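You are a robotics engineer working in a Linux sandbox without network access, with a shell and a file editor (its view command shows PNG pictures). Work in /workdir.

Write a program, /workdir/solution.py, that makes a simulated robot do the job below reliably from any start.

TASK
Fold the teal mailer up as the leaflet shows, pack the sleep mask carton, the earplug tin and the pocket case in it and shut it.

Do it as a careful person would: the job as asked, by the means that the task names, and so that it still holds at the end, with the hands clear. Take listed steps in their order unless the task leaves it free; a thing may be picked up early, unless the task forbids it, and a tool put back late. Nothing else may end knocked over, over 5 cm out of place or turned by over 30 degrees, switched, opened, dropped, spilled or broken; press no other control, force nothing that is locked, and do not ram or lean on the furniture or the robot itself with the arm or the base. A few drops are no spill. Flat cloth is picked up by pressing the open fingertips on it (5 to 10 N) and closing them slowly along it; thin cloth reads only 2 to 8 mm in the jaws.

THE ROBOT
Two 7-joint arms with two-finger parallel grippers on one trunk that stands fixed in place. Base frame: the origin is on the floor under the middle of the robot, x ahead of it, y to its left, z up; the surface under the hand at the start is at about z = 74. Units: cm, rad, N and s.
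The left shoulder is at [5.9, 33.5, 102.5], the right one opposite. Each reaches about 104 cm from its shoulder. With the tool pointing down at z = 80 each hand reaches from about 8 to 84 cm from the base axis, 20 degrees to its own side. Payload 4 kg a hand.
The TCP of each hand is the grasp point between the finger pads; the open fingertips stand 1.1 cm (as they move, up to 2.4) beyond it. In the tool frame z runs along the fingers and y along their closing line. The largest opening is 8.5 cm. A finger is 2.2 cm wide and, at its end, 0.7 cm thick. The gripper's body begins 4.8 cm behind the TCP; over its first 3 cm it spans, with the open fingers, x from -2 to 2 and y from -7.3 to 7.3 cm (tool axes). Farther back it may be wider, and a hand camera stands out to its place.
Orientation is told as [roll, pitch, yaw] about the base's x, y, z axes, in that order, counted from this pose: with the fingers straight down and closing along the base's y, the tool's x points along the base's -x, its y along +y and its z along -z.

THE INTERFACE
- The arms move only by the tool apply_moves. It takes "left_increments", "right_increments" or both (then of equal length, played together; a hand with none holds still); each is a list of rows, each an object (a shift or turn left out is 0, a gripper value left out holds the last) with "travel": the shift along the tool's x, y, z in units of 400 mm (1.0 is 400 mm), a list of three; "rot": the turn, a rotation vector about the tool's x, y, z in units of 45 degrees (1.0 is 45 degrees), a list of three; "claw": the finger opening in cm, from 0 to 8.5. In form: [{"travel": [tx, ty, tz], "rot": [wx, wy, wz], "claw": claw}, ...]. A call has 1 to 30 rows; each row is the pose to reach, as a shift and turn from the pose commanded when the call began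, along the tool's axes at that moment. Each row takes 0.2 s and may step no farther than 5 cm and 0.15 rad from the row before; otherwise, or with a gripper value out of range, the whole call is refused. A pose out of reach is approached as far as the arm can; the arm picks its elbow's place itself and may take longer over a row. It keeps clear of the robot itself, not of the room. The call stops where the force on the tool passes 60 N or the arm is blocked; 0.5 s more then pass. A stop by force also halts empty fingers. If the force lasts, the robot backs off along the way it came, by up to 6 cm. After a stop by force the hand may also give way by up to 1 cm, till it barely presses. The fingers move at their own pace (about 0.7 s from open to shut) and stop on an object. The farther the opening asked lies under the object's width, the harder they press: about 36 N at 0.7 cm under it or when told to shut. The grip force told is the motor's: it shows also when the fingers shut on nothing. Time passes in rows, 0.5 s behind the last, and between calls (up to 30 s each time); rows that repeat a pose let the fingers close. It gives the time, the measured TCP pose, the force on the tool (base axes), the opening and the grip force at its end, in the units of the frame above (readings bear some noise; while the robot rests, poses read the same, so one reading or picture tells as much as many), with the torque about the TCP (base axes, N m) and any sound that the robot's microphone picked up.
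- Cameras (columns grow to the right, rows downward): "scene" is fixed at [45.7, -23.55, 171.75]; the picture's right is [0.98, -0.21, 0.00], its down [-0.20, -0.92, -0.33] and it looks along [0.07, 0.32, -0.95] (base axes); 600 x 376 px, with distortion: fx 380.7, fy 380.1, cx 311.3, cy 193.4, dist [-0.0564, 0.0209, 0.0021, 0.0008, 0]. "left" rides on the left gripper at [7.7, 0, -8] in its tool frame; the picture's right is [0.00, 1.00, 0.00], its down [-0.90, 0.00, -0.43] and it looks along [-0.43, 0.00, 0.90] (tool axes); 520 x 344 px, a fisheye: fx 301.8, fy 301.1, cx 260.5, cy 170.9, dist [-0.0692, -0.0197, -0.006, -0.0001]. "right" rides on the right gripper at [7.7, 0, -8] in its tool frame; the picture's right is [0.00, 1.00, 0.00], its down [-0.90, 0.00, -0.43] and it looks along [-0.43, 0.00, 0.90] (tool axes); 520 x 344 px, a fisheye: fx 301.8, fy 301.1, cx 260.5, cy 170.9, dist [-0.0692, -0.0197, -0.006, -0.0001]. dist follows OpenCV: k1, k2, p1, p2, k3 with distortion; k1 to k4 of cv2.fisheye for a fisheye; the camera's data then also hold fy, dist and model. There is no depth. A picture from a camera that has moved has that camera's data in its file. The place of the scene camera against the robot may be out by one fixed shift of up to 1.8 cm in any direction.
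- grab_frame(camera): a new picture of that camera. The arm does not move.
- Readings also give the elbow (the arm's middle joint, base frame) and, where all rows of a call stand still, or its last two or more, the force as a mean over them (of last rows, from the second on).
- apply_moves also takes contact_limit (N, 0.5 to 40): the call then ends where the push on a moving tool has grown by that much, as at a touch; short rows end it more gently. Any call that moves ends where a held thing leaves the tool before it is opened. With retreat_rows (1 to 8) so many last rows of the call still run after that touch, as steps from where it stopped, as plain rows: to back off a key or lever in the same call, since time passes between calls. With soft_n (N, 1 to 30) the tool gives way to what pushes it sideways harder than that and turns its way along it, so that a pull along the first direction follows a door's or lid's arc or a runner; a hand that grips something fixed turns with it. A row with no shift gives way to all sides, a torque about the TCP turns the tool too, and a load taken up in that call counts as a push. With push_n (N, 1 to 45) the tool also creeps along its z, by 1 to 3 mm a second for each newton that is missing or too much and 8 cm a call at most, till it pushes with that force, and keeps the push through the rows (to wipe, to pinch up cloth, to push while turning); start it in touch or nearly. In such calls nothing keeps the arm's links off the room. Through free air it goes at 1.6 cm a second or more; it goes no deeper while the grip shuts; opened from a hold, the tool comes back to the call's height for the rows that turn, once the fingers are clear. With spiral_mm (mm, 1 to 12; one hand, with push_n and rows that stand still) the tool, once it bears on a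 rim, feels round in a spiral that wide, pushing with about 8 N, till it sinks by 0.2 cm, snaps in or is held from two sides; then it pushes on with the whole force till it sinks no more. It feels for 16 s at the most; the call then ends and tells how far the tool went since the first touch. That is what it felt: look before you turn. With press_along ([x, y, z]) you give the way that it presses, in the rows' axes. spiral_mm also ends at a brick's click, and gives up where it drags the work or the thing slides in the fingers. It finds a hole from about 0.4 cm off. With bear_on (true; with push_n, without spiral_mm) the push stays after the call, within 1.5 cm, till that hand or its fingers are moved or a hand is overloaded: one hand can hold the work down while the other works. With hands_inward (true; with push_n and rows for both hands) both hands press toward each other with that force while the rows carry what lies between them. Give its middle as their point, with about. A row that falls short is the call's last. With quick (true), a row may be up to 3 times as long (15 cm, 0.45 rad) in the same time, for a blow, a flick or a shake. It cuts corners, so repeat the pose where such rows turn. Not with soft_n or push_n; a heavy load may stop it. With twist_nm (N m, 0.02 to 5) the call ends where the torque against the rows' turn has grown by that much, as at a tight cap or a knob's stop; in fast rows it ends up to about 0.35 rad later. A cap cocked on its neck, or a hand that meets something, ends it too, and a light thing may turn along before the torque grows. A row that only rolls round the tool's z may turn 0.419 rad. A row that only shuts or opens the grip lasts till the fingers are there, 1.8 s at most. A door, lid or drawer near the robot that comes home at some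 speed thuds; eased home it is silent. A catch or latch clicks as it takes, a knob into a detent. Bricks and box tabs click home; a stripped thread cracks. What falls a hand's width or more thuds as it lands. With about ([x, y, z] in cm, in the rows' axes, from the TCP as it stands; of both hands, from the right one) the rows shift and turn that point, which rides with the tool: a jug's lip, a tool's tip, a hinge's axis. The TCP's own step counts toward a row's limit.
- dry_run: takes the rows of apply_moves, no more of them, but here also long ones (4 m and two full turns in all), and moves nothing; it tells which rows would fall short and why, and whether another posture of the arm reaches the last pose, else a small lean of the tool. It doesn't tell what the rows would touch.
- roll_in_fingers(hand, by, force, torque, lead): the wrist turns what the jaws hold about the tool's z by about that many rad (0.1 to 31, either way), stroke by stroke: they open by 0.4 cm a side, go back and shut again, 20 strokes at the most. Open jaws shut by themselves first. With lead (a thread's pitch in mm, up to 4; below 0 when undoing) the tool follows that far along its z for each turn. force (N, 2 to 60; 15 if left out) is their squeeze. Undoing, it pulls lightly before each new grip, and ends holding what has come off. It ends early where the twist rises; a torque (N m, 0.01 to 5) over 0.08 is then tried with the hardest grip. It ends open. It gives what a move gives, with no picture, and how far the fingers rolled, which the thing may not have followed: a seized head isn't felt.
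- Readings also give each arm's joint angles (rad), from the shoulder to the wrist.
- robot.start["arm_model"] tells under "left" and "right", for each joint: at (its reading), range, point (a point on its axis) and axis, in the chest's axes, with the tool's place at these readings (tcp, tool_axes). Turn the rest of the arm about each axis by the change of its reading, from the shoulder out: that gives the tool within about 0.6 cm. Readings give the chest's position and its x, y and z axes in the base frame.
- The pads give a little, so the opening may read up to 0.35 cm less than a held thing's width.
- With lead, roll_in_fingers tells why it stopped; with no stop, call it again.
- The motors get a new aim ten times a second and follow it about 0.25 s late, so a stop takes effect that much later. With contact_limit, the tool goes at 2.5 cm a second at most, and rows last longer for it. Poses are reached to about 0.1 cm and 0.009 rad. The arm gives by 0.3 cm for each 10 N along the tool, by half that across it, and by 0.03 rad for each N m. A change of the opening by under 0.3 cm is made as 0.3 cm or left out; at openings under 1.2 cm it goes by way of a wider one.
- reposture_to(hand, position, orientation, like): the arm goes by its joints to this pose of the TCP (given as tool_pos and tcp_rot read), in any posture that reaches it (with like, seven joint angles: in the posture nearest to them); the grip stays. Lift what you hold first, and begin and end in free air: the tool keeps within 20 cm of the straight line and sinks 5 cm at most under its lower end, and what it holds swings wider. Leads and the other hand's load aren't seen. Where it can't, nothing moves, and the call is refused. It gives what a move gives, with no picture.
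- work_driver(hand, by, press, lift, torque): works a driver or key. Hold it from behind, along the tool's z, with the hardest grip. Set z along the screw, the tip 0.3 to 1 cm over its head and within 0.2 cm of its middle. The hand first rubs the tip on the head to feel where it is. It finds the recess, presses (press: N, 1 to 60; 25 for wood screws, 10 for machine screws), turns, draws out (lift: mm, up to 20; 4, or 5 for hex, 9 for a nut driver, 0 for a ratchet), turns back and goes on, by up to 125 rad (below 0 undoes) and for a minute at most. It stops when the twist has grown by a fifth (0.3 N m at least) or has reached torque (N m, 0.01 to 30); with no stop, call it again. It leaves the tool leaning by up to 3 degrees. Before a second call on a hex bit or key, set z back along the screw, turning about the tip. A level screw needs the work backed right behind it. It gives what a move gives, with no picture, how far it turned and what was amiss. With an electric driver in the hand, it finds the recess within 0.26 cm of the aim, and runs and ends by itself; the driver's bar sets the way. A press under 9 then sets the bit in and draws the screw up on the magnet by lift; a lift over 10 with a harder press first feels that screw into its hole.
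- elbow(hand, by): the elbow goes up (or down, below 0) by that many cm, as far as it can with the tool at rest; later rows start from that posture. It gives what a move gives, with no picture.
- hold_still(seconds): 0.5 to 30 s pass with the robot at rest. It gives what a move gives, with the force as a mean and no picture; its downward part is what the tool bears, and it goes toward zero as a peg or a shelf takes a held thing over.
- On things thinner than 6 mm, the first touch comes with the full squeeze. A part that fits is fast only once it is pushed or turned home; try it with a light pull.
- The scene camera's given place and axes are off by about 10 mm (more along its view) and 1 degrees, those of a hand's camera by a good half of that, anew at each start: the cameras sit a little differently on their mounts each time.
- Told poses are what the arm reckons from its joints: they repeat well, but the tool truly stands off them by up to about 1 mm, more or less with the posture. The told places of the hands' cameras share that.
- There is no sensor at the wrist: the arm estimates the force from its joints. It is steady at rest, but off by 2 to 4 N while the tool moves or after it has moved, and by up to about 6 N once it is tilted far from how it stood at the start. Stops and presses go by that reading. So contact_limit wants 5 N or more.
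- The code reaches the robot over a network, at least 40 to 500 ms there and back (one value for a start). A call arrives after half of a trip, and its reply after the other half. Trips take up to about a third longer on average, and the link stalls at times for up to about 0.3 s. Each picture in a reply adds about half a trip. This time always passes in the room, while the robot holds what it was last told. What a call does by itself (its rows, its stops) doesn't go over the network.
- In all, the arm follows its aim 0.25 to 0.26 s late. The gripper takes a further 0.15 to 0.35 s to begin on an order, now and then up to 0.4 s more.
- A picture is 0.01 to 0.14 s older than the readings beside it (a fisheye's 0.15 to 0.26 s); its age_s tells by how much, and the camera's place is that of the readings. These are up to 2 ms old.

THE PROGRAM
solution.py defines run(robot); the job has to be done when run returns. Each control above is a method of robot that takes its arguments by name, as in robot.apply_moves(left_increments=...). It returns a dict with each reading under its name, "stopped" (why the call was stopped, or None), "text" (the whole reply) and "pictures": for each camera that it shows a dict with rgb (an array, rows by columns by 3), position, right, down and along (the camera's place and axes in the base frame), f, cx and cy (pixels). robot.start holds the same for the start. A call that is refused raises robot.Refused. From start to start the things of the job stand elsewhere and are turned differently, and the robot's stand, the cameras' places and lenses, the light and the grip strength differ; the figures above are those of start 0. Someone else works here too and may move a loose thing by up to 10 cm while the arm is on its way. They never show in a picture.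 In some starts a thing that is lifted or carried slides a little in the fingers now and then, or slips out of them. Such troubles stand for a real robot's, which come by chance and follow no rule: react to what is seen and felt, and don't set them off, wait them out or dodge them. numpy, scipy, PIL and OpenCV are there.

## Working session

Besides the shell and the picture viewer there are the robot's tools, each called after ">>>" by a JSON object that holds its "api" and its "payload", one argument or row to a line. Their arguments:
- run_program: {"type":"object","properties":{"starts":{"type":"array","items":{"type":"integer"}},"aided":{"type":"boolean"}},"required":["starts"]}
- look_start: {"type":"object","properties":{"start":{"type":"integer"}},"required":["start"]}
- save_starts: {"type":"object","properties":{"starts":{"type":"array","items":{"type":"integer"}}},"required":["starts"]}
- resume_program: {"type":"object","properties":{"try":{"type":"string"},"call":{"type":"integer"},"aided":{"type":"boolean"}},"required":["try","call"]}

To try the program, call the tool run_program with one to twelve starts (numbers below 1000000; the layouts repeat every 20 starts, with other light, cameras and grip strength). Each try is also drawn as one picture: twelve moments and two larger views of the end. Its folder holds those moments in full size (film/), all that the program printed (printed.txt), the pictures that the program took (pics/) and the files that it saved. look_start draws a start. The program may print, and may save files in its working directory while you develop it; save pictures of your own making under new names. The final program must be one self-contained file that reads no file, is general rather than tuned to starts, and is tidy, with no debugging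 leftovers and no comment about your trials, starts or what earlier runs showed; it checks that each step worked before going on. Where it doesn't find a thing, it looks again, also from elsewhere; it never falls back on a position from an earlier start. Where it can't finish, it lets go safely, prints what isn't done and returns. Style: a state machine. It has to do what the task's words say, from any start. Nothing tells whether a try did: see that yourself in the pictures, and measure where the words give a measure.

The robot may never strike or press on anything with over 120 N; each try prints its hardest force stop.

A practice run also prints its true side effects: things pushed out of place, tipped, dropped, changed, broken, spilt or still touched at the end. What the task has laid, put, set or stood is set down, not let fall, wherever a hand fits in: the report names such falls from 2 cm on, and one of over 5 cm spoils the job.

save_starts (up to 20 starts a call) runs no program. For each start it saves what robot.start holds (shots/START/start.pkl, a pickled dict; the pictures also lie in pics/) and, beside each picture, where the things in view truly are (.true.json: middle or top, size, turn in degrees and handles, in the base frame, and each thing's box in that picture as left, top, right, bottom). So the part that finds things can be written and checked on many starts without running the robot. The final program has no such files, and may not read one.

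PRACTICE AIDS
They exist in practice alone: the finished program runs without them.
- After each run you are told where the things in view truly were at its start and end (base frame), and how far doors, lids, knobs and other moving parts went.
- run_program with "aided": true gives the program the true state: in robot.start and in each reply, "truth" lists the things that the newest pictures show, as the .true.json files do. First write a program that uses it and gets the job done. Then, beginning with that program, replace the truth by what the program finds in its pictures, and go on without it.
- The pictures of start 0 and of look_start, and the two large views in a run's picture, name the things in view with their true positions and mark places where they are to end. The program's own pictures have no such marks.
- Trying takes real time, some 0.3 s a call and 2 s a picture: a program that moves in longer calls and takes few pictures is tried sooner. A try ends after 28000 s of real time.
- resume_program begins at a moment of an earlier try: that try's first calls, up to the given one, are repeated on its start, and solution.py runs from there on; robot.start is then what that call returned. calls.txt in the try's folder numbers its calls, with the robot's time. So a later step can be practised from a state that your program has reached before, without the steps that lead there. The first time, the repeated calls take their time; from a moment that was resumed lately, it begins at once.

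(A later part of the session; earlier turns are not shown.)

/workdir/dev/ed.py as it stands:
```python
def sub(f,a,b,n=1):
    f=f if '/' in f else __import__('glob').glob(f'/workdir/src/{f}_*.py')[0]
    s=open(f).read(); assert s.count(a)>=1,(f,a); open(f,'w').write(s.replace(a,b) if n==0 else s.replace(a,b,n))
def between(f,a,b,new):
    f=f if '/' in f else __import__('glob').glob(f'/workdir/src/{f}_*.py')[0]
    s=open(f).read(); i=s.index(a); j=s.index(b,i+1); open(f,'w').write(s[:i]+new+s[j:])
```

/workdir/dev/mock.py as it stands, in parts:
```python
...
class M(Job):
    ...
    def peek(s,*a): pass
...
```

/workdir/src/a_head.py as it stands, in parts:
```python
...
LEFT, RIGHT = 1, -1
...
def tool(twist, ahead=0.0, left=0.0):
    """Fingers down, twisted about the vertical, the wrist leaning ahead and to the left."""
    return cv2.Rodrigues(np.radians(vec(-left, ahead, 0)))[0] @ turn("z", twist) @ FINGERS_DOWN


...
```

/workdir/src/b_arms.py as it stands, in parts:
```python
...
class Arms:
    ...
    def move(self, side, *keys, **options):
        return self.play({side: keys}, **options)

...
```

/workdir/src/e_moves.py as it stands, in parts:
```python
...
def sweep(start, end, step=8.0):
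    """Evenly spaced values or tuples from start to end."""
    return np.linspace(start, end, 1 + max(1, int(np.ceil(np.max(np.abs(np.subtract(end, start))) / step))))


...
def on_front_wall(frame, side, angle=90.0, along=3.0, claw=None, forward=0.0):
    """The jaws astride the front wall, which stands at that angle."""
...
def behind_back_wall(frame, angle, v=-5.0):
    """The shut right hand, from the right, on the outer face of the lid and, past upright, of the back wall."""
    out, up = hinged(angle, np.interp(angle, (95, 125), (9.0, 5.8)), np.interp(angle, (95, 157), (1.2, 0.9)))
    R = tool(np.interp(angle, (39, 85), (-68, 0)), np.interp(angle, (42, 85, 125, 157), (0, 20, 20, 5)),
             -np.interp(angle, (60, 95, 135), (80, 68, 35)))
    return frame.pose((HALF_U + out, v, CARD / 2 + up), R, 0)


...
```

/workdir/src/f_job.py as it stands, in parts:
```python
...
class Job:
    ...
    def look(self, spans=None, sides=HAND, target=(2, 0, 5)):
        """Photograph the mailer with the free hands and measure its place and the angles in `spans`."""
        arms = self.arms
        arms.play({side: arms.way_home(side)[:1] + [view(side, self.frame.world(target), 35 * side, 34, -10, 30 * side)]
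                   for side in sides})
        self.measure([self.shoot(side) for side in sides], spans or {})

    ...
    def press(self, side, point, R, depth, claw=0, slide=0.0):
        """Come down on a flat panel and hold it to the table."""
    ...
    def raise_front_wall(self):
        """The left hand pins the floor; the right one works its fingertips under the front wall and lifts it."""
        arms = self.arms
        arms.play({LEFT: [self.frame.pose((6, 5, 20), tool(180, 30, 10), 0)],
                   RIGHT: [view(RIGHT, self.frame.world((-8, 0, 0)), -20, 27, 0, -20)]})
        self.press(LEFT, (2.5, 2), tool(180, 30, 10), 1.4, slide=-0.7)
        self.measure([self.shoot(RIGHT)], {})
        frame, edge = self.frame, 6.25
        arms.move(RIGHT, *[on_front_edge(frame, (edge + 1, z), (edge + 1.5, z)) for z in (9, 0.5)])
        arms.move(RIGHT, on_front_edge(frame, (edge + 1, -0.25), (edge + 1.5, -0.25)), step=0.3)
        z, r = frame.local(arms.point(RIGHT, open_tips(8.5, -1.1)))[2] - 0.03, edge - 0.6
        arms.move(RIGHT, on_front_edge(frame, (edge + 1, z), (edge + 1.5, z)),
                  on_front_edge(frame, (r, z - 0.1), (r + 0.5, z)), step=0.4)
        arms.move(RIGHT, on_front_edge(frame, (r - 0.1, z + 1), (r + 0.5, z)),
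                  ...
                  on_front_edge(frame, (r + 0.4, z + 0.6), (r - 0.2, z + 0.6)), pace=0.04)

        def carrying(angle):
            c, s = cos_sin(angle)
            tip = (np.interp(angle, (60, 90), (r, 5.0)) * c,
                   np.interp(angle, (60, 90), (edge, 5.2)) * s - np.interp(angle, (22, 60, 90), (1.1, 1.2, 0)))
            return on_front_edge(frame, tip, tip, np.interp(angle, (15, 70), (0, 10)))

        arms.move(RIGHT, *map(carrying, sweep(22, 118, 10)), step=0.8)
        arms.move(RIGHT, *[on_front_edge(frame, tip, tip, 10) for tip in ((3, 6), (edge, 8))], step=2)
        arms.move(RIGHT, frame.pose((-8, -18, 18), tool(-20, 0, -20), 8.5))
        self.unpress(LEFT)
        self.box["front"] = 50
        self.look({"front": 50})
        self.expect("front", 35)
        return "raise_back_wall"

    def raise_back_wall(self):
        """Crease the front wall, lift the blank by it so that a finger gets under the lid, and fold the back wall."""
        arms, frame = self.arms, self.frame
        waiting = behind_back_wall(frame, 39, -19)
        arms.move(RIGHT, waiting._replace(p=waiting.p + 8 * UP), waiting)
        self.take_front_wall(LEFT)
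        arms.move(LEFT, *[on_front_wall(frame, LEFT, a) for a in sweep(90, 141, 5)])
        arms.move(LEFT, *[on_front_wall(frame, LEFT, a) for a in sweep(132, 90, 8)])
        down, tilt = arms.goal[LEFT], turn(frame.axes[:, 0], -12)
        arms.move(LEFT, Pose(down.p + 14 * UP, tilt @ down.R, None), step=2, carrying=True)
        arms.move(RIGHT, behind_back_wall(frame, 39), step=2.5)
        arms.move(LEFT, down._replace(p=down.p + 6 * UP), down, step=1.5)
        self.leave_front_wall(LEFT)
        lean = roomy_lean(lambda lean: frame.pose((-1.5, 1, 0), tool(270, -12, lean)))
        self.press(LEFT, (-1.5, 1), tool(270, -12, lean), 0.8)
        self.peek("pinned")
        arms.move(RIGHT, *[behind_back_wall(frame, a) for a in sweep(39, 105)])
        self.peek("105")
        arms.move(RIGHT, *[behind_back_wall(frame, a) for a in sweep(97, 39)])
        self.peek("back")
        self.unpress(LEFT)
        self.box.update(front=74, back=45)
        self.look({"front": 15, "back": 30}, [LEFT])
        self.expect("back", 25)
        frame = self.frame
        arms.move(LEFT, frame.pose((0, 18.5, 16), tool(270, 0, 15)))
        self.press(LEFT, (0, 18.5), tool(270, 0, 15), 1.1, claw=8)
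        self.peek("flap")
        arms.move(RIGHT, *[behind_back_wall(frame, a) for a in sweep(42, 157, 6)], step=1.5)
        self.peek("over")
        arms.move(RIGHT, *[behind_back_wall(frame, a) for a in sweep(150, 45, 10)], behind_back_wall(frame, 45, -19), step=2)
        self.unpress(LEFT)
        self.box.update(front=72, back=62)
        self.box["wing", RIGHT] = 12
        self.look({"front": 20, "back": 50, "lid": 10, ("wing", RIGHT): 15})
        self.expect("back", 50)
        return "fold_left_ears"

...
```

```bash
cd /workdir; ls runs/061_start6/pics | grep png | tr '\n' ' '; cat dev/mont.py
```

```text
141_left.png 149_left.png 154_left.png 155_right.png 164_right.png 173_right.png 177_scene.png 178_left.png 179_right.png 182_scene.png 183_left.png 184_right.png 186_scene.png 187_left.png 188_right.png 190_scene.png 191_left.png 192_right.png 197_scene.png 198_left.png 199_right.png 201_scene.png 202_left.png 203_right.png 205_scene.png 206_left.png 207_right.png 209_scene.png 210_left.png 211_right.png 213_scene.png 214_left.png 215_right.png 217_scene.png 218_left.png 219_right.png 221_scene.png 222_left.png 223_right.png 225_scene.png 226_left.png 227_right.png 233_scene.png 234_left.png 235_right.png 240_left.png 241_right.png 242_scene.png 243_left.png 244_right.png import sys,cv2,numpy as np,os
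# mont.py out cols scale files...
out,cols,sc=sys.argv[1],int(sys.argv[2]),float(sys.argv[3])
ims=[]
for f in sys.argv[4:]:
    im=cv2.imread(f); im=cv2.resize(im,None,fx=sc,fy=sc,interpolation=cv2.INTER_CUBIC if sc>1 else cv2.INTER_AREA)
    g=np.percentile(im,97); im=np.clip((im/ max(g,60))**0.8*235,0,255).astype(np.uint8)
    cv2.putText(im,os.path.basename(f)[:-4],(4,14),0,0.5,(0,255,255),1); ims.append(im)
H=max(i.shape[0] for i in ims); W=max(i.shape[1] for i in ims)
ims=[cv2.copyMakeBorder(i,0,H-i.shape[0],0,W-i.shape[1],0) for i in ims]
while len(ims)%cols: ims.append(np.zeros_like(ims[0]))
cv2.imwrite(out,np.vstack([np.hstack(ims[i:i+cols]) for i in range(0,len(ims),cols)]))
```

```bash
cd /workdir/runs/061_start6/pics; python3 ../../../dev/mont.py /tmp/m.png 3 0.9 191_left.png 198_left.png 202_left.png 192_right.png 199_right.png 203_right.png 207_right.png 227_right.png 235_right.png
```

```text
(no output)
```

View /tmp/m.png

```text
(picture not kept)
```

```bash
cd /workdir; cat dev/lib1.py | head -150; for n in 036 037 038 039 040; do ls -d runs/${n}*; done
```

```text
import numpy as np, cv2, json
from scipy.spatial.transform import Rotation as Rot
np.set_printoptions(precision=2,suppress=True,linewidth=200)
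R0=np.diag([-1.,1.,-1.]); L,Rt='left','right'
def unit(v):
    v=np.asarray(v,float); return v/np.linalg.norm(v)
def rot(ax,deg): return Rot.from_euler(ax,deg,degrees=True).as_matrix()
def rpy(r): return Rot.from_euler('xyz',r).as_matrix()@R0
def to_rpy(R): return Rot.from_matrix(R@R0).as_euler('xyz')
def tiplen(o): return 2.4-5.72+np.sqrt(5.75**2-(o/2-0.57)**2)
class Stop(Exception): pass
def log(*a):
    open('log.txt','a').write(' '.join(str(x) for x in a)+'\n')
class Rig:
    def __init__(s,robot):
        s.robot=robot; s.last=robot.start; s.cmd={}; s.truth={}
        for h in (L,Rt): s.sync(h)
        s.note(robot.start)
        s.c=np.zeros(3); s.M=np.eye(3)
    def note(s,r):
        for t in r.get('truth') or []: s.truth[t['name'].replace('teal mailer ','')]=t
    def setframe(s):
        m=s.truth['teal mailer']; s.c=np.array(m['centre'][:2]+[74.]); s.M=rot('z',m['yaw']+90)
    def pose(s,h): return np.array(s.last[h+'_tool_pos'],float),rpy(s.last[h+'_tcp_rot'])
    def sync(s,h): s.cmd[h]=s.pose(h)
    def K(s,pt,R,claw=None,at=(0,0,2.4)):
        Q=s.M@R; return (s.c+s.M@np.asarray(pt,float)-Q@np.asarray(at,float),Q,claw)
    def tip(s,h,at=(0,0,2.4)):
        p,R=s.pose(h); return s.M.T@(p+R@np.asarray(at,float)-s.c)
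    def path(s,h,keys,step=4.0,turn=0.13):
        p,R=s.cmd[h]; out=[]
        for k in keys:
            q,Q=k[0],k[1]; c=k[2] if len(k)>2 else None
            st=k[3] if len(k)>3 else step
            q=p if q is None else np.asarray(q,float); Q=R if Q is None else Q
            rv=Rot.from_matrix(R.T@Q).as_rotvec()
            n=max(1,int(np.ceil(max(np.linalg.norm(q-p)/st,np.linalg.norm(rv)/turn)-1e-6)))
            for i in range(1,n+1):
                out.append((p+(q-p)*i/n,R@Rot.from_rotvec(rv*i/n).as_matrix(),c))
            p,R=q,Q
        return out
    def rows(s,h,pts):
        p,R=s.cmd[h]; rows=[]
        for q,Q,c in pts:
            r={'travel':(R.T@(q-p)/40).tolist(),'rot':(Rot.from_matrix(R.T@Q).as_rotvec()/(np.pi/4)).tolist()}
            if c is not None: r['claw']=float(c)
            rows.append(r)
        return rows
    def play(s,paths,**kw):
        n=max(len(v) for v in paths.values())
        paths={h:v+[v[-1]]*(n-len(v)) for h,v in paths.items()}
        for i in range(0,n,30):
            a={h+'_increments':s.rows(h,v[i:i+30]) for h,v in paths.items()}
            s.last=s.robot.apply_moves(**a,**kw); s.note(s.last)
            extra=[l for l in s.last['text'].split('\n') if not l.startswith(('left_','right_','chest','clock','left joints','right joints'))]
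            if extra: log('   !',extra)
            if s.last['stopped']:
                for h in paths: s.sync(h)
                return s.last['stopped']
            for h,v in paths.items():
                s.cmd[h]=v[min(i+29,n-1)][:2]
            if any('out of reach' in l or 'short' in l for l in extra): raise Stop()
    def go(s,h,*keys,step=4.0,turn=0.13,**kw):
        return s.play({h:s.path(h,keys,step,turn)},**kw)
    def both(s,lk,rk,step=4.0,turn=0.13,**kw):
        return s.play({L:s.path(L,lk,step,turn),Rt:s.path(Rt,rk,step,turn)},**kw)
    def st(s,tag="",hands=(L,Rt)):
        log(f"{tag:10s}",*[f"|{h[0]} {s.tip(h)} F{(s.M.T@np.array(s.last[h+'_force'])).round(1)} o{s.last[h+'_opening']}" for h in hands])
    def pic(s,c,show=True,only=None):
        r=s.robot.grab_frame(camera=c); s.note(r)
        if show and r.get('truth'):
            T={t['name'].replace('teal mailer ',''):t for t in r['truth']}
            m=T.get('teal mailer',{})
            log('   ',c,m.get('centre'),m.get('yaw'),m.get('tilt'),', '.join(f"{''.join(w[0] for w in n.split())} {t['now']:.0f}" for n,t in sorted(T.items()) if 'now' in t and abs(t['now'])>0.4))
        return r['pictures'][c]

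def run(robot):
    import traceback
    try: main(robot)
    except Exception: log(traceback.format_exc()[-900:])
def yawR(d): return rot('z',d)@R0
def carry(g,h,hinge,out,Ln,R,amax,push=0.75,cam=None,stops=(25,45)):
    K=g.K; hinge=np.array(hinge+(0,),float); out=np.array(out+(0,),float); up=np.array([0,0,1.])
    at=(-1.1 if R[:,0]@out>0 else 1.1,0,2.4)
    def P(r,a=0,z=0): a=np.radians(a); return K(hinge+out*r*np.cos(a)+up*(r*np.sin(a)+z),R,0,at)
    g.go(h,P(Ln+1,0,4),P(Ln+1,0,0.5),P(Ln+1,0,-0.25)+(0.3,))
    z0=g.tip(h,at)[2]; F0=np.array(g.last[h+'_force'])
    g.go(h,P(Ln+1,0,z0),P(Ln-push,0,z0-0.03),step=0.4); g.st('edge')
    log('   contact r',(g.tip(h,at)-hinge)@out,'z0',z0)
    a0=0
    for a1 in tuple(stops)+(amax,):
        n=int(np.ceil((a1-a0)/5))
        g.go(h,*[P(Ln-push*(1-0.45*min(a,45)/45),a,z0+0.13*(1-np.cos(np.radians(a)))) for a in np.linspace(a0,a1,n+1)[1:]]); g.st(f'lift {a1}',[h]); a0=a1
        if cam: g.pic(cam)
    g.go(h,P(Ln+1.5,amax))
    if cam: g.pic(cam)
UP=np.array([0,0,1.])
def two(g,A,B,out,lean=0,o=8.5):
    """pose with the inner corners of the two open fingertips at A and B (mailer frame); tool x points along out"""
    y=unit(B-A); x=out*np.cos(np.radians(lean))-UP*np.sin(np.radians(lean)); x=unit(x-y*(x@y)); z=np.cross(x,y)
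    if z[2]>0: y=-y; z=-z
    return g.K((A+B)/2,np.c_[x,y,z],o,(-1.1,0,tiplen(o)))
def ori(yaw,lu=0,lv=0):
    """tool down at this yaw, wrist leaned toward (lu,lv) degrees"""
    return Rot.from_rotvec(np.radians([-lv,lu,0])).as_matrix()@yawR(yaw)
def cs(a): return np.cos(np.radians(a)),np.sin(np.radians(a))
def pin(g,h,u,v,R,depth=1.5,z=0.27,pre=(0,0),high=9):
    K=g.K; low=z+1.1*abs(R[2,0])+0.45*abs(R[2,1])
    g.go(h,K((u,v,high),R,0),K((u,v,low+1.0),R,0))
    g.go(h,K((u,v,low),R),K((u+pre[0],v+pre[1],low-depth),R),step=0.5); g.st('pin',[h])
def lift(g,h,dz=10):
    p,R=g.cmd[h]; g.go(h,(p+[0,0,2.0],R,None,0.7),(p+[0,0,dz],R))
def walk(g,h,amax,push=0.6,cam=L):
    hinge=np.array([-5.65,0,0]); out=np.array([-1.,0,0]); al=np.cross(UP,out)*4.6; Ln=6.25
    def P(ra,za,rb,zb,lean=0): return two(g,hinge+al+out*ra+UP*za,hinge-al+out*rb+UP*zb,out,lean)
    g.go(h,P(Ln+1,4,Ln+1.5,4),P(Ln+1,.5,Ln+1.5,.5),P(Ln+1,-.25,Ln+1.5,-.25)+(0.3,))
    z0=g.tip(h,(-1.1,0,1.1))[2]-0.03; r=Ln-push
    g.go(h,P(Ln+1,z0,Ln+1.5,z0),P(r,z0-.1,r+.5,z0),step=0.4); g.st('edge',[h])
    g.go(h,P(r-.1,z0+1.0,r+.5,z0),P(r+.5,z0+1.0,r-.1,z0),P(r+.4,z0+.6,r-.2,z0+.6),turn=0.04); g.pic(cam)
    for aa in ((22,30,40),(50,60,70),(80,90,100),(amax,)):
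        ks=[]
        for a in aa:
            c,s=cs(a); rho=np.interp(a,[0,60,90],[Ln,Ln,5.2]); 
            rr=np.interp(a,[0,60,90],[r,r,5.0])*c; z=rho*s-np.interp(a,[22,60,90],[1.1,1.2,0])
            ks.append(P(rr,z,rr,z,np.interp(a,[15,70],[0,22])))
        g.go(h,*ks,step=0.8); g.st(f'a {a}',[h]); g.pic(cam)
    g.go(h,P(3,6,3,6,22),P(Ln,8,Ln,8,20)); g.pic(cam)
def W(g,a,r,v,o,lv=0,dz=0,yaw=270):
    c,s=cs(a); return g.K((-5.65-r*c,v,0.135+r*s+dz),rot('y',a-90)@ori(yaw,0,lv),o)
def setf(g,x,y,yaw): g.c=np.array([x,y,74.]); g.M=rot('z',yaw+90)
def state(g,tag='',cams=('scene',L,Rt)):
    T={}
    for c in cams:
        r=g.robot.grab_frame(camera=c); g.note(r)
        T.update({t['name'].replace('teal mailer ',''):t for t in r['truth']})
    m=T.get('teal mailer',{}); ab=lambda n:''.join(w[0] for w in n.split())
    miss=[ab(n) for n in ('front wall','back wall','lid') if n not in T]
    log('  ',tag,m.get('centre'),m.get('yaw'),m.get('tilt'),', '.join(f"{ab(n)} {t['now']:.0f}" for n,t in sorted(T.items()) if 'now' in t and abs(t['now'])>2.5),'?'+','.join(miss) if miss else '')
def ear(g,h,end,side,emax,u0=5.65,rho=3.6,z=3.0,rep=None):
    """end: +1 back, -1 front; side: +1 left, -1 right"""
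    R=ori(90*side,0,65*side)
    def P(e,gap=0,dz=0):
        c,s=cs(e); t=0.135+0.6*abs(c)+0.45*abs(s)+gap
        return g.K((end*(u0-rho*s+t*c),side*(8.5+rho*c+t*s),z+dz),R,0)
    p=P(0,1.8); away=g.M@np.array([0,side*5.,0])
    g.go(h,(p[0]+away+[0,0,6],R,0),(p[0]+away,R,0),p)
    for e0,e1 in ((0,45),(60,90),(100,125),(130,emax)):
        g.go(h,*[P(e) for e in np.linspace(e0,e1,4)],step=2)
    state(g,cams=(h,))
    g.go(h,*[P(e) for e in np.linspace(emax-15,50,6)]); p=P(50); g.go(h,(p[0]+away+[0,0,4],R,0)); state(g,'rest')
runs/036_start11
runs/037_start11
runs/038_start11
runs/039_start11
runs/040_start11
```

```bash
cd /workdir; for n in 037 038 039 040; do echo == $n; cut -c1-210 runs/${n}*/log.txt | tail -45; done
```

```text
== 037
wide       |r [-0.48 -7.48  2.6 ] F[-2.6  2.   6.7] o8.66
    [48.3, 16.3, 74.1] -94.0 0 bw 73, fw 76, lfe 85, rbe 89, rfe 89, riw 94, rlw 12, row 88, rwt 43 
8.2        |r [-0.51 -8.19  0.89] F[-1.6 -0.  -0.3] o8.51
    [48.0, 13.2, 74.1] -92.0 0 bw 73, fw 74, lbe 81, lfe 84, rbe 82, rfe 87, riw 61, rlw 12, row 69, rwt 38 
7.4        |r [-0.44 -8.21  0.24] F[-2.1 -1.2  4. ] o8.51
    [48.1, 14.4, 74.1] -92.0 0 bw 73, fw 74, lbe 81, lfe 84, rbe 80, rfe 87, riw 66, rlw 12, row 58, rwt 45 
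6.8        |r [-0.41 -8.15  0.19] F[-3.9 -2.1 13. ] o8.59
    [48.1, 14.4, 74.1] -92.0 0 bw 73, fw 74, lbe 81, lfe 84, rbe 81, rfe 87, riw 66, rlw 12, row 58, rwt 45 
6.2        |r [-0.42 -8.03  0.13] F[-5.5 -3.6 21.5] o8.66
    [48.1, 14.4, 74.1] -92.0 0 bw 73, fw 74, lbe 81, lfe 84, rbe 83, rfe 87, riw 66, rlw 12, row 59, rwt 45 
5.6        |r [-0.38 -8.05  0.11] F[-8.7 -7.1 32.2] o8.66
    [48.2, 14.4, 74.1] -92.0 0 bw 74, fw 74, lbe 81, lfe 84, rbe 84, rfe 87, riw 66, rlw 12, row 59, rwt 45 
    [48.2, 14.4, 74.1] -92.0 0 bw 75, fw 74, lbe 81, lfe 84, rbe 84, rfe 87, riw 66, rlw 12, row 59, rwt 46 
    [48.1, 14.5, 74.1] -93.0 0 bw 75, fw 74, lfe 84, rbe 80, rfe 87, riw 64, rlw 12, row 58, rwt 43 
== 038
    [48.7, 15.0, 74.1] -94.0 0 fw 88, rbe 90, rfe 90, riw 99, rlw 8, row 90, rwt 81 ?bw
pinch      |r [-5.65 -3.36  3.11] F[-3.9  2.3 -0.1] o0.27
    [48.7, 15.0, 74.2] -94.0 0 bw 91, fw 90, lbe 81, lfe 85, rbe 90, rfe 90, riw 99, rlw 8, row 90, rwt 81 
   under [48.6, 14.9, 80.6] -94.0 0 bw 91, fw 90, lfe 85, rbe 90, riw 99, rlw 8, row 90, rwt 81 
   down [48.7, 15.0, 74.2] -94.0 0 bw 91, fw 90, lbe 82, lfe 85, liw 5, low 15, lwt 6, rbe 90, riw 99, row 90, rwt 81 
   60 [48.6, 15.0, 74.2] -94.0 0 fw 90, lbe 86, lfe 87, liw 5, low 56, lwt 6, rbe 90, riw 99, row 90, rwt 81 ?bw,l
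top        |l [-0.02  7.5  10.95] F[-1.9 -1.   0.9] o0.0 |r [-5.67 -3.4   3.12] F[-1.4 -1.1  1.4] o0.27
   102 [48.7, 14.9, 74.2] -94.0 0 fw 90, lbe 90, lfe 90, liw 9, low 90, lwt 10, rbe 90, riw 99, row 90, rwt 81 ?bw,l
   rest [48.6, 15.0, 74.2] -94.0 0 bw 89, fw 90, lfe 86, rbe 90, riw 99, rlw 8, row 90, rwt 81 
   up [48.7, 15.0, 74.2] -94.0 0 fw 90, lbe 89, lfe 89, liw 3, low 82, lwt 4, rbe 90, rfe 90, riw 99, row 90, rwt 81 ?bw,l
half       |l [0.02 7.46 6.18] F[-1.1 -0.7  1.7] o5.05
    [48.7, 14.9, 74.2] -94.0 0 fw 90, lbe 90, lfe 90, liw 11, low 90, lwt 82, rfe 90, riw 99, row 90, rwt 81 ?bw,l
   let go [48.6, 15.0, 74.1] -94.0 0 bw 89, fw 88, lbe 90, lfe 90, liw 9, low 90, lwt 84, rfe 90, rwt 80 
3.5        |l [0.   7.44 3.22] F[-0.6 -2.4  2.4] o5.09 |r [-6.13 -5.32 13.1 ] F[-3.9  1.1 -1.8] o3.99
    [48.6, 15.1, 74.1] -94.0 0 bw 89, fw 88, lbe 90, lfe 90, liw 32, low 90, lwt 100, rfe 90, riw 99, rlw 8, rwt 80 
o3         |l [0.06 7.67 2.3 ] F[-0.8  1.1  3.2] o3.04 |r [-6.13 -5.32 13.1 ] F[-3.6  1.3 -1.7] o3.99
    [48.7, 15.2, 74.1] -94.0 0 bw 89, fw 88, lfe 90, liw 52, low 90, lwt 100, riw 99, rlw 8, rwt 80 
2.5 1.75   |l [-0.51  7.64  1.96] F[ 0.1 -1.5  3.5] o2.58
    [48.2, 15.0, 74.1] -94.0 0 bw 89, fw 88, lfe 90, liw 60, low 90, lwt 99, riw 99, rlw 8, rwt 80 
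2.1 1.45   |l [-0.51  7.7   1.94] F[-2.  -2.3 10.2] o2.47
    [48.2, 15.0, 74.1] -94.0 0 bw 89, fw 88, lfe 90, liw 62, low 89, lwt 98, riw 99, rlw 8, rwt 80 
1.7 1.15   |l [-0.5   7.73  1.94] F[-3.2 -3.5 14.3] o2.36
    [48.2, 14.9, 74.1] -94.0 0 bw 89, fw 88, lfe 89, liw 67, low 89, lwt 95, riw 99, rlw 8, rwt 80 
1.3 0.85   |l [-0.49  7.8   1.95] F[-5.5 -4.3 21.4] o2.24
    [48.3, 14.9, 74.1] -94.0 0 bw 89, fw 88, lfe 89, liw 74, low 89, lwt 90, riw 99, rlw 8, rwt 80 
0 0.6      |l [-0.48  7.84  1.95] F[-6.1 -6.7 26.8] o2.2
    [48.3, 15.0, 74.1] -94.0 0 bw 89, fw 88, lfe 89, liw 76, low 89, lwt 89, riw 99, rlw 8, rwt 80 
   open [48.4, 16.0, 74.2] -94.0 0 bw 89, fw 88, lfe 89, liw 69, low 89, lwt 88, riw 99, rlw 8, rwt 80 
6.5        |l [-0.46  8.18  6.52] F[ 0.3 -2.   0.6] o2.09
    [48.4, 16.0, 76.5] -94.0 15 bw 89, fw 88, lfe 89, liw 79, low 89, lwt 87, rfe 90, riw 99, rlw 8, rwt 80 
6.0        |l [-0.51  8.16  6.05] F[-0.5 -0.9  1.6] o2.05
    [48.4, 15.9, 76.2] -94.0 14 bw 89, fw 88, lfe 89, liw 80, low 89, lwt 86, rfe 90, rlw 8, rwt 80 
5.5        |l [-0.43  8.13  5.54] F[-1.  -1.2  1.7] o1.98
    [48.4, 15.7, 75.9] -94.0 12 bw 89, fw 88, lfe 89, liw 82, low 89, lwt 85, rfe 90, rlw 8, rwt 80 
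   off [48.4, 15.7, 81.2] -94.0 13 bw 89, fw 88, lfe 89, liw 89, low 89, lwt 80, rfe 90, riw 99, row 90, rwt 80 ?l
== 039
2.4 2.3    |l [0.01 7.68 2.17] F[-1.5 -1.5  2.8] o2.47
    [48.6, 15.2, 74.1] -94.0 0 bw 89, fw 88, lbe 90, lfe 90, liw 60, low 90, lwt 99, rfe 90, rwt 80 
1.9 2.35   |l [-0.02  7.99  2.23] F[-1.1 -1.8  0.5] o2.32
    [48.6, 15.3, 74.2] -94.0 0 bw 89, fw 88, lbe 89, lfe 89, liw 65, low 89, lwt 97, rfe 90, rwt 80 
1.5 2.3    |l [-0.03  8.12  2.26] F[-0.2 -2.4  2.4] o2.17
    [48.7, 15.4, 74.1] -94.0 0 bw 89, fw 88, lbe 89, lfe 89, liw 74, low 89, lwt 90, rfe 90, rwt 80 
1.2 2.1    |l [-0.01  8.18  2.29] F[-1.4 -3.9  7.2] o1.98
    [48.7, 15.3, 74.1] -94.0 0 bw 89, fw 88, lbe 89, lfe 89, liw 82, low 89, lwt 84, rfe 90, rwt 80 
0 1.9      |l [0.   8.25 2.32] F[-1.2 -3.7 11.1] o1.79
    [48.7, 15.3, 74.1] -94.0 0 bw 89, fw 88, lbe 89, lfe 89, liw 89, low 89, lwt 80, rfe 90, rwt 80 
0 1.6      |l [0.04 8.35 2.28] F[-3.4 -2.6 18.8] o1.52
    [48.7, 15.1, 74.1] -94.0 0 bw 89, fw 88, lbe 90, lfe 90, liw 105, low 90, lwt 75, rfe 90, rwt 80 
   open [48.7, 15.2, 74.1] -94.0 0 bw 89, fw 88, lbe 90, lfe 90, liw 99, low 90, lwt 80, rfe 90, rwt 80 
== 040
   ! ['heard: click, click']
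press      |l [-0.48  8.12  6.49] F[-3.2 -0.9 20.6] o0.0
    [48.7, 15.2, 74.1] -94.0 0 liw 86, lwt 94
   off [48.7, 15.2, 74.1] -94.0 0 liw 86, lwt 93
   ! ['right hand out of reach, approached as far as the arm can: row 2 (row 2: joint 6, 7 at its end (1 is at the shoulder); short by 2.4 cm and 0.017 rad)']
Traceback (most recent call last):
  File "solution.py", line 79, in run
    try: main(robot)
         ~~~~^^^^^^^
  File "solution.py", line 317, in main
    pinch_lid(g,Rt)
    ~~~~~~~~~^^^^^^
  File "solution.py", line 297, in pinch_lid
    g.go(h,P(12,5),P(0,5)); g.go(h,P(0,0)); g.st('lid',[h]); state(g)
    ~~~~^^^^^^^^^^^^^^^^^^
  File "solution.py", line 64, in go
    return s.play({h:s.path(h,keys,step,turn)},**kw)
           ~~~~~~^^^^^^^^^^^^^^^^^^^^^^^^^^^^^^^^^^^
  File "solution.py", line 62, in play
    if any('out of reach' in l or 'short' in l for l in extra): raise Stop()
                                                                ^^^^^^^^^^^^
<run_path>.Stop
```

```bash
cd /workdir; for n in 034 035 036; do echo == $n; head -1 runs/${n}*/calls.txt | cut -c1-100; cut -c1-190 runs/${n}*/log.txt | tail -32; done
```

```text
== 034
1 5.7 s apply_moves
2.5 1.75   |r [ 0.04 -7.71  1.75] F[-1.3  0.8  2.6] o2.55
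    [48.6, 14.5, 74.1] -94.0 0 bw 91, fw 84, lbe 79, lfe 85, rbe 90, rfe 90, riw 76, row 90, rwt 86 ?l
2.1 1.45   |r [ 0.04 -7.82  1.67] F[-2.7 -1.2  7.1] o2.24
    [48.6, 14.5, 74.1] -94.0 0 bw 91, lbe 79, lfe 85, rbe 90, rfe 90, riw 80, rlw 9, row 90, rwt 86 ?fw,l
1.7 1.15   |r [ 0.03 -7.91  1.68] F[-2.4 -1.2  9.9] o2.13
    [48.6, 14.5, 74.1] -94.0 0 bw 91, lbe 79, lfe 85, rbe 90, rfe 89, riw 84, rlw 9, row 89, rwt 83 ?fw,l
1.3 0.85   |r [ 0.07 -8.09  1.64] F[-3.2 -2.1 15.1] o1.71
    [48.6, 14.5, 74.1] -94.0 0 bw 91, lbe 79, lfe 85, rbe 90, rfe 90, riw 96, rlw 8, row 89, rwt 75 ?fw,l
0 0.6      |r [ 0.1  -8.23  1.54] F[-3.2 -0.6 17.6] o0.91
    [48.7, 14.7, 74.1] -94.0 0 lbe 83, lfe 85, rbe 90, rfe 90, riw 110, rlw 8, row 90, rwt 70 ?fw,bw
    [48.8, 15.0, 74.1] -94.0 0 fw 82, lbe 90, lfe 85, rbe 90, rfe 90, riw 109, row 90, rwt 70 ?bw
== 035
1 5.7 s apply_moves
   up [48.8, 15.0, 74.1] -94.0 0 bw 91, lbe 90, lfe 85, rfe 90, riw 109, rlw 8, row 90, rwt 70 ?fw
6.8        |r [-0.43 -8.18  6.79] F[-1.5  0.7  0.7] o0.0
    [48.8, 15.0, 74.1] -94.0 0 bw 91, lbe 90, lfe 85, rfe 90, riw 109, rlw 8, row 90, rwt 70 ?fw
6.5        |r [-0.42 -8.15  6.76] F[-2.   0.1  4.5] o0.0
    [48.8, 15.0, 74.1] -94.0 0 bw 91, lbe 90, lfe 85, rfe 90, riw 108, rlw 8, row 90, rwt 71 ?fw
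6.2        |r [-0.43 -8.11  6.73] F[-2.9 -1.2  9. ] o0.0
    [48.8, 15.0, 74.1] -94.0 0 bw 91, lbe 91, lfe 85, rfe 90, riw 102, rlw 8, row 90, rwt 77 ?fw
   ! ['heard: click, click']
5.9        |r [-0.43 -8.07  6.68] F[-3.2 -0.2 11.8] o0.0
    [48.8, 15.0, 74.1] -94.0 0 bw 91, lbe 91, lfe 85, rfe 90, riw 100, rlw 8, row 90, rwt 80 ?fw
5.6        |r [-0.42 -8.05  6.67] F[-4.2 -1.6 16.5] o0.0
    [48.8, 15.0, 74.1] -94.0 0 bw 91, lbe 91, lfe 85, rfe 90, riw 99, rlw 8, row 90, rwt 80 ?fw
   off [48.8, 15.0, 74.1] -94.0 0 bw 91, lbe 91, lfe 85, rfe 90, riw 99, rlw 8, row 90, rwt 81 ?fw
   free [48.7, 15.0, 74.1] -94.0 0 fw 88, lbe 82, lfe 85, rfe 90, riw 99, rlw 8, row 90, rwt 81 ?bw
== 036
1 5.7 s apply_moves
2.5 1.75   |r [ 0.05 -7.78  1.76] F[-1.7 -1.6  3.5] o2.55
    [48.4, 14.0, 74.2] -94.0 0 bw 81, fw 90, rbe 89, rfe 89, riw 94, rlw 13, row 89, rwt 68 ?l
2.1 1.45   |r [ 0.03 -7.94  1.45] F[-2.5 -1.   3.7] o2.13
    [48.4, 14.0, 74.2] -94.0 0 bw 81, fw 90, rbe 89, rfe 90, riw 100, rlw 13, row 89, rwt 68 ?l
1.7 1.15   |r [ 0.04 -8.1   1.17] F[-2.  -0.7  3.2] o1.71
    [48.4, 14.0, 74.2] -94.0 0 bw 81, fw 90, rbe 89, rfe 90, riw 104, rlw 13, row 89, rwt 68 ?l
1.3 0.85   |r [ 0.   -8.32  0.84] F[-2.5  1.1  1.9] o1.37
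    [48.4, 14.0, 74.2] -94.0 0 bw 82, fw 90, rbe 90, rfe 90, riw 109, rlw 13, row 90, rwt 67 ?l
0 0.6      |r [ 0.02 -8.47  0.76] F[-1.7  1.4  4.1] o0.91
    [48.4, 14.0, 74.2] -94.0 0 bw 82, fw 90, rbe 90, rfe 90, riw 113, rlw 13, row 90, rwt 67 ?l
   open [48.4, 14.0, 74.2] -94.0 0 bw 82, fw 89, rbe 89, rfe 90, riw 106, rlw 13, row 89, rwt 62 ?l
6.5        |r [-0.06 -8.07  6.91] F[-3.6  0.3 10.2] o0.0
    [48.4, 14.1, 74.2] -94.0 0 bw 82, fw 90, rbe 83, rfe 87, riw 74, rlw 12, row 51, rwt 43 
6.0        |r [-0.05 -7.86  6.86] F[-5.2  1.1 15.4] o0.0
    [48.4, 14.1, 74.2] -94.0 0 bw 82, fw 90, rbe 88, rfe 87, riw 75, rlw 12, row 53, rwt 42 
5.5        |r [-0.04 -7.65  6.76] F[-5.3  1.5 21. ] o0.0
    [48.4, 14.1, 74.2] -94.0 0 bw 82, fw 90, rbe 92, rfe 87, riw 77, rlw 12, row 55, rwt 40 
   off [48.4, 14.1, 74.2] -94.0 0 fw 89, rbe 80, rfe 87, riw 66, rlw 12, row 50, rwt 39 ?bw
```

```bash
cd /workdir; ls runs/056_start6/ckpt* runs/056_start7/ckpt*; cat > /tmp/e.py <<'EOF'
exec(open('/workdir/dev/ed.py').read())
sub('f',"self.press(LEFT, (2.5, 2), tool(180, 30, 10), 1.4, slide=-0.7)","self.press(LEFT, (3.2, 2), tool(180, 36, 10), 1.4, slide=-0.7)")
sub('f',"""        arms.move(RIGHT, *map(carrying, sweep(22, 118, 10)), step=0.8)
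""","""        arms.move(RIGHT, *map(carrying, sweep(22, 130, 10)), step=0.8)
        self.peek("130")
        for a in (145, 155, 165, 173):
            arms.move(RIGHT, carrying(a), step=0.5)
            self.peek(str(a))
        arms.move(RIGHT, *map(carrying, sweep(160, 90, 12)))
""")
sub('f','''self.box["front"] = 50
        self.look({"front": 50})''','''self.box["front"] = 75
        self.look({"front": 50})''')
sub('f','''        arms.move(LEFT, *[on_front_wall(frame, LEFT, a) for a in sweep(90, 141, 5)])
        arms.move(LEFT, *[on_front_wall(frame, LEFT, a) for a in sweep(132, 90, 8)])
''','')
sub('f','''        self.peek("over")
''','''        self.peek("over")
        for a in (166, 174, 182):
            arms.move(RIGHT, behind_back_wall(frame, a), step=0.5)
            self.peek(str(a))
''')
sub('f','''        self.peek("pinned")
''','')
sub('f','''        self.peek("105")
''','')
sub('f','''        self.peek("back")
''','')
sub('f','''        self.peek("flap")
''','')
sub('f','self.box.update(front=72, back=62)','self.box.update(front=82, back=75)')
EOF
python3 /tmp/e.py; dev/mk "PEEK=['raise']; STOP='roll_right_side'; CAMS=('scene','left','right')"; python3 dev/mock.py 2>&1| grep raise_
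```

```text
runs/056_start6/ckpt0000.pkl
runs/056_start6/ckpt0022.pkl
runs/056_start6/ckpt0030.pkl
runs/056_start6/ckpt0042.pkl
runs/056_start6/ckpt0058.pkl
runs/056_start7/ckpt0000.pkl
runs/056_start7/ckpt0022.pkl
runs/056_start7/ckpt0030.pkl
runs/056_start7/ckpt0050.pkl
runs/056_start7/ckpt0066.pkl
square_up 1 0; raise_front_wall 8 15; raise_back_wall 25 55; fold_left_ears 54 141; fold_right_ears 68 182; roll_right_side 80 224; roll_left_side 105 272; pack 131 320; fold_wings 131 320; shut_lid 149 363; 171 428.7999999999997
  raise_front_wall   reach L 38-56 R 43-66 wristY 55 hands 11 Rw-Ls 16
  raise_back_wall    reach L 26-45 R 38-54 wristY 55 hands 14 Rw-Ls 44
square_up 1 0; raise_front_wall 20 40; raise_back_wall 37 81; fold_left_ears 66 164; fold_right_ears 80 205; roll_right_side 92 246; roll_left_side 117 294; pack 143 342; fold_wings 143 342; shut_lid 161 384; 183 450.3999999999995
  raise_front_wall   reach L 43-69 R 43-59 wristY 42 hands 11 Rw-Ls 32
  raise_back_wall    reach L 34-51 R 45-60 wristY 42 hands 19 Rw-Ls 62
```

>>> {"api": "resume_program", "payload": {
  "try": "056_start6",
  "call": 42,
  "aided": true
}}

```text
start 6: the program ran to its end; ended at 271 s after 98 calls; force stops 0; side effects: order box front is still touched; picture: runs/062_start6/film.png
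truly, at the start (base frame, cm): teal mailer middle [41.0, 30.4, 74.1], turned -86.0 degrees; sleep mask carton middle [46.2, -4.3, 75.3], turned -78.0 degrees; teal mailer inside top [41.4, 30.4, 74.3], turned -86.0 degrees; earplug tin middle [38.8, -5.6, 75.3], turned -90.0 degrees; pocket case middle [32.0, -7.1, 75.3], turned -74.0 degrees; teal mailer left lid wing middle [57.8, 41.5, 74.1], turned to 0.0 degrees (shut 90.0, open 0.0); teal mailer lid middle [58.4, 31.5, 74.1], turned to -0.0 degrees (shut 90.0, open 0.0); order tray middle [39.3, -5.5, 74.5], turned -80.0 degrees; teal mailer left back ear middle [48.9, 41.9, 74.1], turned to 0.0 degrees (shut 90.0, open 0.0); teal mailer back wall middle [49.8, 30.9, 74.1], turned to -0.0 degrees (shut 90.0, open 0.0); teal mailer tuck flap middle [66.6, 32.0, 74.1], turned to -0.0 degrees (shut 90.0, open 0.0); teal mailer left outer wall middle [40.2, 42.3, 74.1], turned to -0.0 degrees (shut 90.0, open 0.0); teal mailer right inner wall middle [42.2, 11.5, 74.1], turned to 0.0 degrees (shut 90.0, open 0.0); teal mailer right lid wing middle [59.0, 21.5, 74.1], turned to 0.0 degrees (shut 90.0, open 0.0); teal mailer left wall top middle [40.0, 45.8, 74.1], turned to 0.0 degrees (shut 90.0, open 0.0); leaflet middle [82.3, 28.4, 87.3], turned -105.0 degrees
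truly, at the end (base frame, cm): teal mailer middle [45.0, 26.4, 74.2], turned -90.0 degrees; sleep mask carton middle [46.2, -4.3, 75.3], turned -78.0 degrees; teal mailer inside top [45.4, 26.4, 74.3], turned -90.0 degrees; earplug tin middle [38.8, -5.6, 75.3], turned -90.0 degrees; pocket case middle [32.0, -7.1, 75.3], turned -74.0 degrees; teal mailer front wall middle [39.3, 26.4, 77.3], turned to 90.0 degrees (shut 90.0, open 0.0); teal mailer right front ear middle [38.1, 15.8, 77.2], turned to -30.2 degrees (shut 90.0, open 0.0); teal mailer right outer wall middle [45.0, 14.4, 74.2], turned to 0.1 degrees (shut 90.0, open 0.0); teal mailer back wall middle [51.1, 26.4, 77.3], turned to 81.0 degrees (shut 90.0, open 0.0); teal mailer right wall top middle [45.0, 10.9, 74.2], turned to 0.0 degrees (shut 90.0, open 0.0); teal mailer right back ear middle [52.0, 15.6, 77.0], turned to -21.1 degrees (shut 90.0, open 0.0); teal mailer left front ear middle [37.7, 36.9, 77.2], turned to -39.3 degrees (shut 90.0, open 0.0); teal mailer lid middle [52.5, 26.4, 85.8], turned to -0.0 degrees (shut 90.0, open 0.0); teal mailer right lid wing middle [52.5, 16.4, 85.8], turned to 0.5 degrees (shut 90.0, open 0.0); teal mailer right inner wall middle [45.0, 7.5, 74.2], turned to -0.0 degrees (shut 90.0, open 0.0); teal mailer left lid wing middle [52.5, 36.4, 85.8], turned to -0.1 degrees (shut 90.0, open 0.0)
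truly, parts that move: teal mailer left lid wing turns from 90 (shut) to 0 (open) degrees: 0 at the start, -0.1 to 0.1 on the way, -0.1 at the end; teal mailer lid turns from 90 (shut) to 0 (open) degrees: -0 at the start, -2.1 to 1.8 on the way, -0 at the end; teal mailer left back ear turns from 90 (shut) to 0 (open) degrees: 0 at the start, -49.8 to 0 on the way, -23.2 at the end; teal mailer back wall turns from 90 (shut) to 0 (open) degrees: -0 at the start, -0.1 to 153.8 on the way, 81 at the end; teal mailer tuck flap turns from 90 (shut) to 0 (open) degrees: -0 at the start, -0 to -0 on the way, 0 at the end; teal mailer left outer wall turns from 90 (shut) to 0 (open) degrees: -0 at the start, -0.2 to 2.8 on the way, 0.1 at the end; teal mailer right inner wall turns from 90 (shut) to 0 (open) degrees: 0 at the start, 0 to 0 on the way, -0 at the end; teal mailer right lid wing turns from 90 (shut) to 0 (open) degrees: 0 at the start, 0 to 9.6 on the way, 0.5 at the end
```

```bash
cd /workdir; dev/lg
```

```text
runs/062_start6
resume /workdir/runs/056_start6/ckpt0042.pkl 0.1
42 == raise_front_wall t=89
  46 look [37.8 25.5  0.2] err [0.  0.  0.2] sup 0.77 
  54 130 |l[3.3 2.1 0.8] F[ 5. -1. 31.] o0.00 |r[-3.7 -0.1  2.3] F[-4. -2. -0.] o8.52 [37.9, 25.5, 74.1] 0 t 0 fr130
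  58 145 |l[3.3 2.1 0.8] F[ 6. -1. 30.] o0.00 |r[-3.   0.   1.7] F[-8. -8.  8.] o8.57 [37.9, 25.5, 74.1] 0 t 0 fr141 lfe-13 rfe-13
  62 155 |l[3.3 2.1 0.8] F[ 6. -1. 30.] o0.00 |r[-2.7  0.1  1.3] F[-10.  -9.  11.] o8.57 [37.9, 25.5, 74.1] 0 t 0 fr147 lfe-28 rfe-28
  66 165 |l[3.3 2.1 0.8] F[ 6. -0. 30.] o0.00 |r[-2.4  0.1  0.8] F[ -8. -10.  17.] o8.60 [37.9, 25.5, 74.1] 0 t 0 fr159 lfe-71 rfe-71
  70 173 |l[3.3 2.1 0.8] F[ 6. -0. 30.] o0.00 |r[-2.1  0.1  0.2] F[-9. -8. 17.] o8.60 [37.9, 25.5, 74.1] 0 t 0 fr161 lfe-77 rfe-77
  77 look [37.5 25.5  0.5] err [-0.  -0.   0.5] sup 0.94 rfe -0/-39 lfe 0/-39 fr 85/92
78 == raise_back_wall t=137
  95 look [36.1 25.9 -1.3] err [ 0.   0.1 -0.3] sup 0.80 ba 45/44 fr 79/77
  103 over |l[ 0.  18.3 -0.8] F[ 0. -3. 27.] o8.52 |r[ 1.3 -4.9  4.1] F[ 8. -4. 12.] o0.00 [35.5, 25.9, 74.1] -3 t 0 rbe-12 ba143 lbe-12 fr79 rfe-30
  107 166 |l[ 0.  18.3 -0.8] F[ 0. -3. 26.] o8.52 |r[ 0.9 -4.9  3.6] F[ 7. -6. 18.] o0.00 [35.5, 25.9, 74.1] -3 t 0 rbe-26 ba148 lbe-26
  111 174 |l[ 0.  18.3 -0.8] F[ 0. -2. 26.] o8.52 |r[ 0.7 -4.9  3.2] F[ 7. -6. 24.] o0.00 [35.5, 25.9, 74.1] -3 t 0 rbe-40 ba152 lbe-40
  115 182 |l[ 0.  18.3 -0.8] F[ 0. -2. 26.] o8.52 |r[ 0.5 -4.8  2.9] F[  5. -11.  34.] o0.00 [35.5, 25.9, 74.1] -3 t 0 rbe-45 li-2 lbe-50
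   ! 118 ['stopped in row 4 (left hand): the held thing left the tool; the commanded pose is now the measured one']
  123 look [35.3 25.9 -2.9] err [-0.2 -0.   0.1] sup 0.64 rw 2/1 li 4/-0 lfe -39/-30 rbe 3/-21 rfe -39/-30 lbe -1/-23
124 == fold_left_ears t=233
  130 look [45.  26.3 -0.2] err [ 0.  -0.1 -0.2] sup 0.76 ba 85/84
  137 look [45.  26.4  0.1] err [ 0.  -0.   0.1] sup 0.79 ba 81/81 lfe 76/-39
  TROUBLE 137 ('back ear', 1) stands at -24 degrees  |r[-5.7 -2.5  3.2] F[ 1. -2. -4.] o0.27
140 end 269.9
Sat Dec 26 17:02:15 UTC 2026
```

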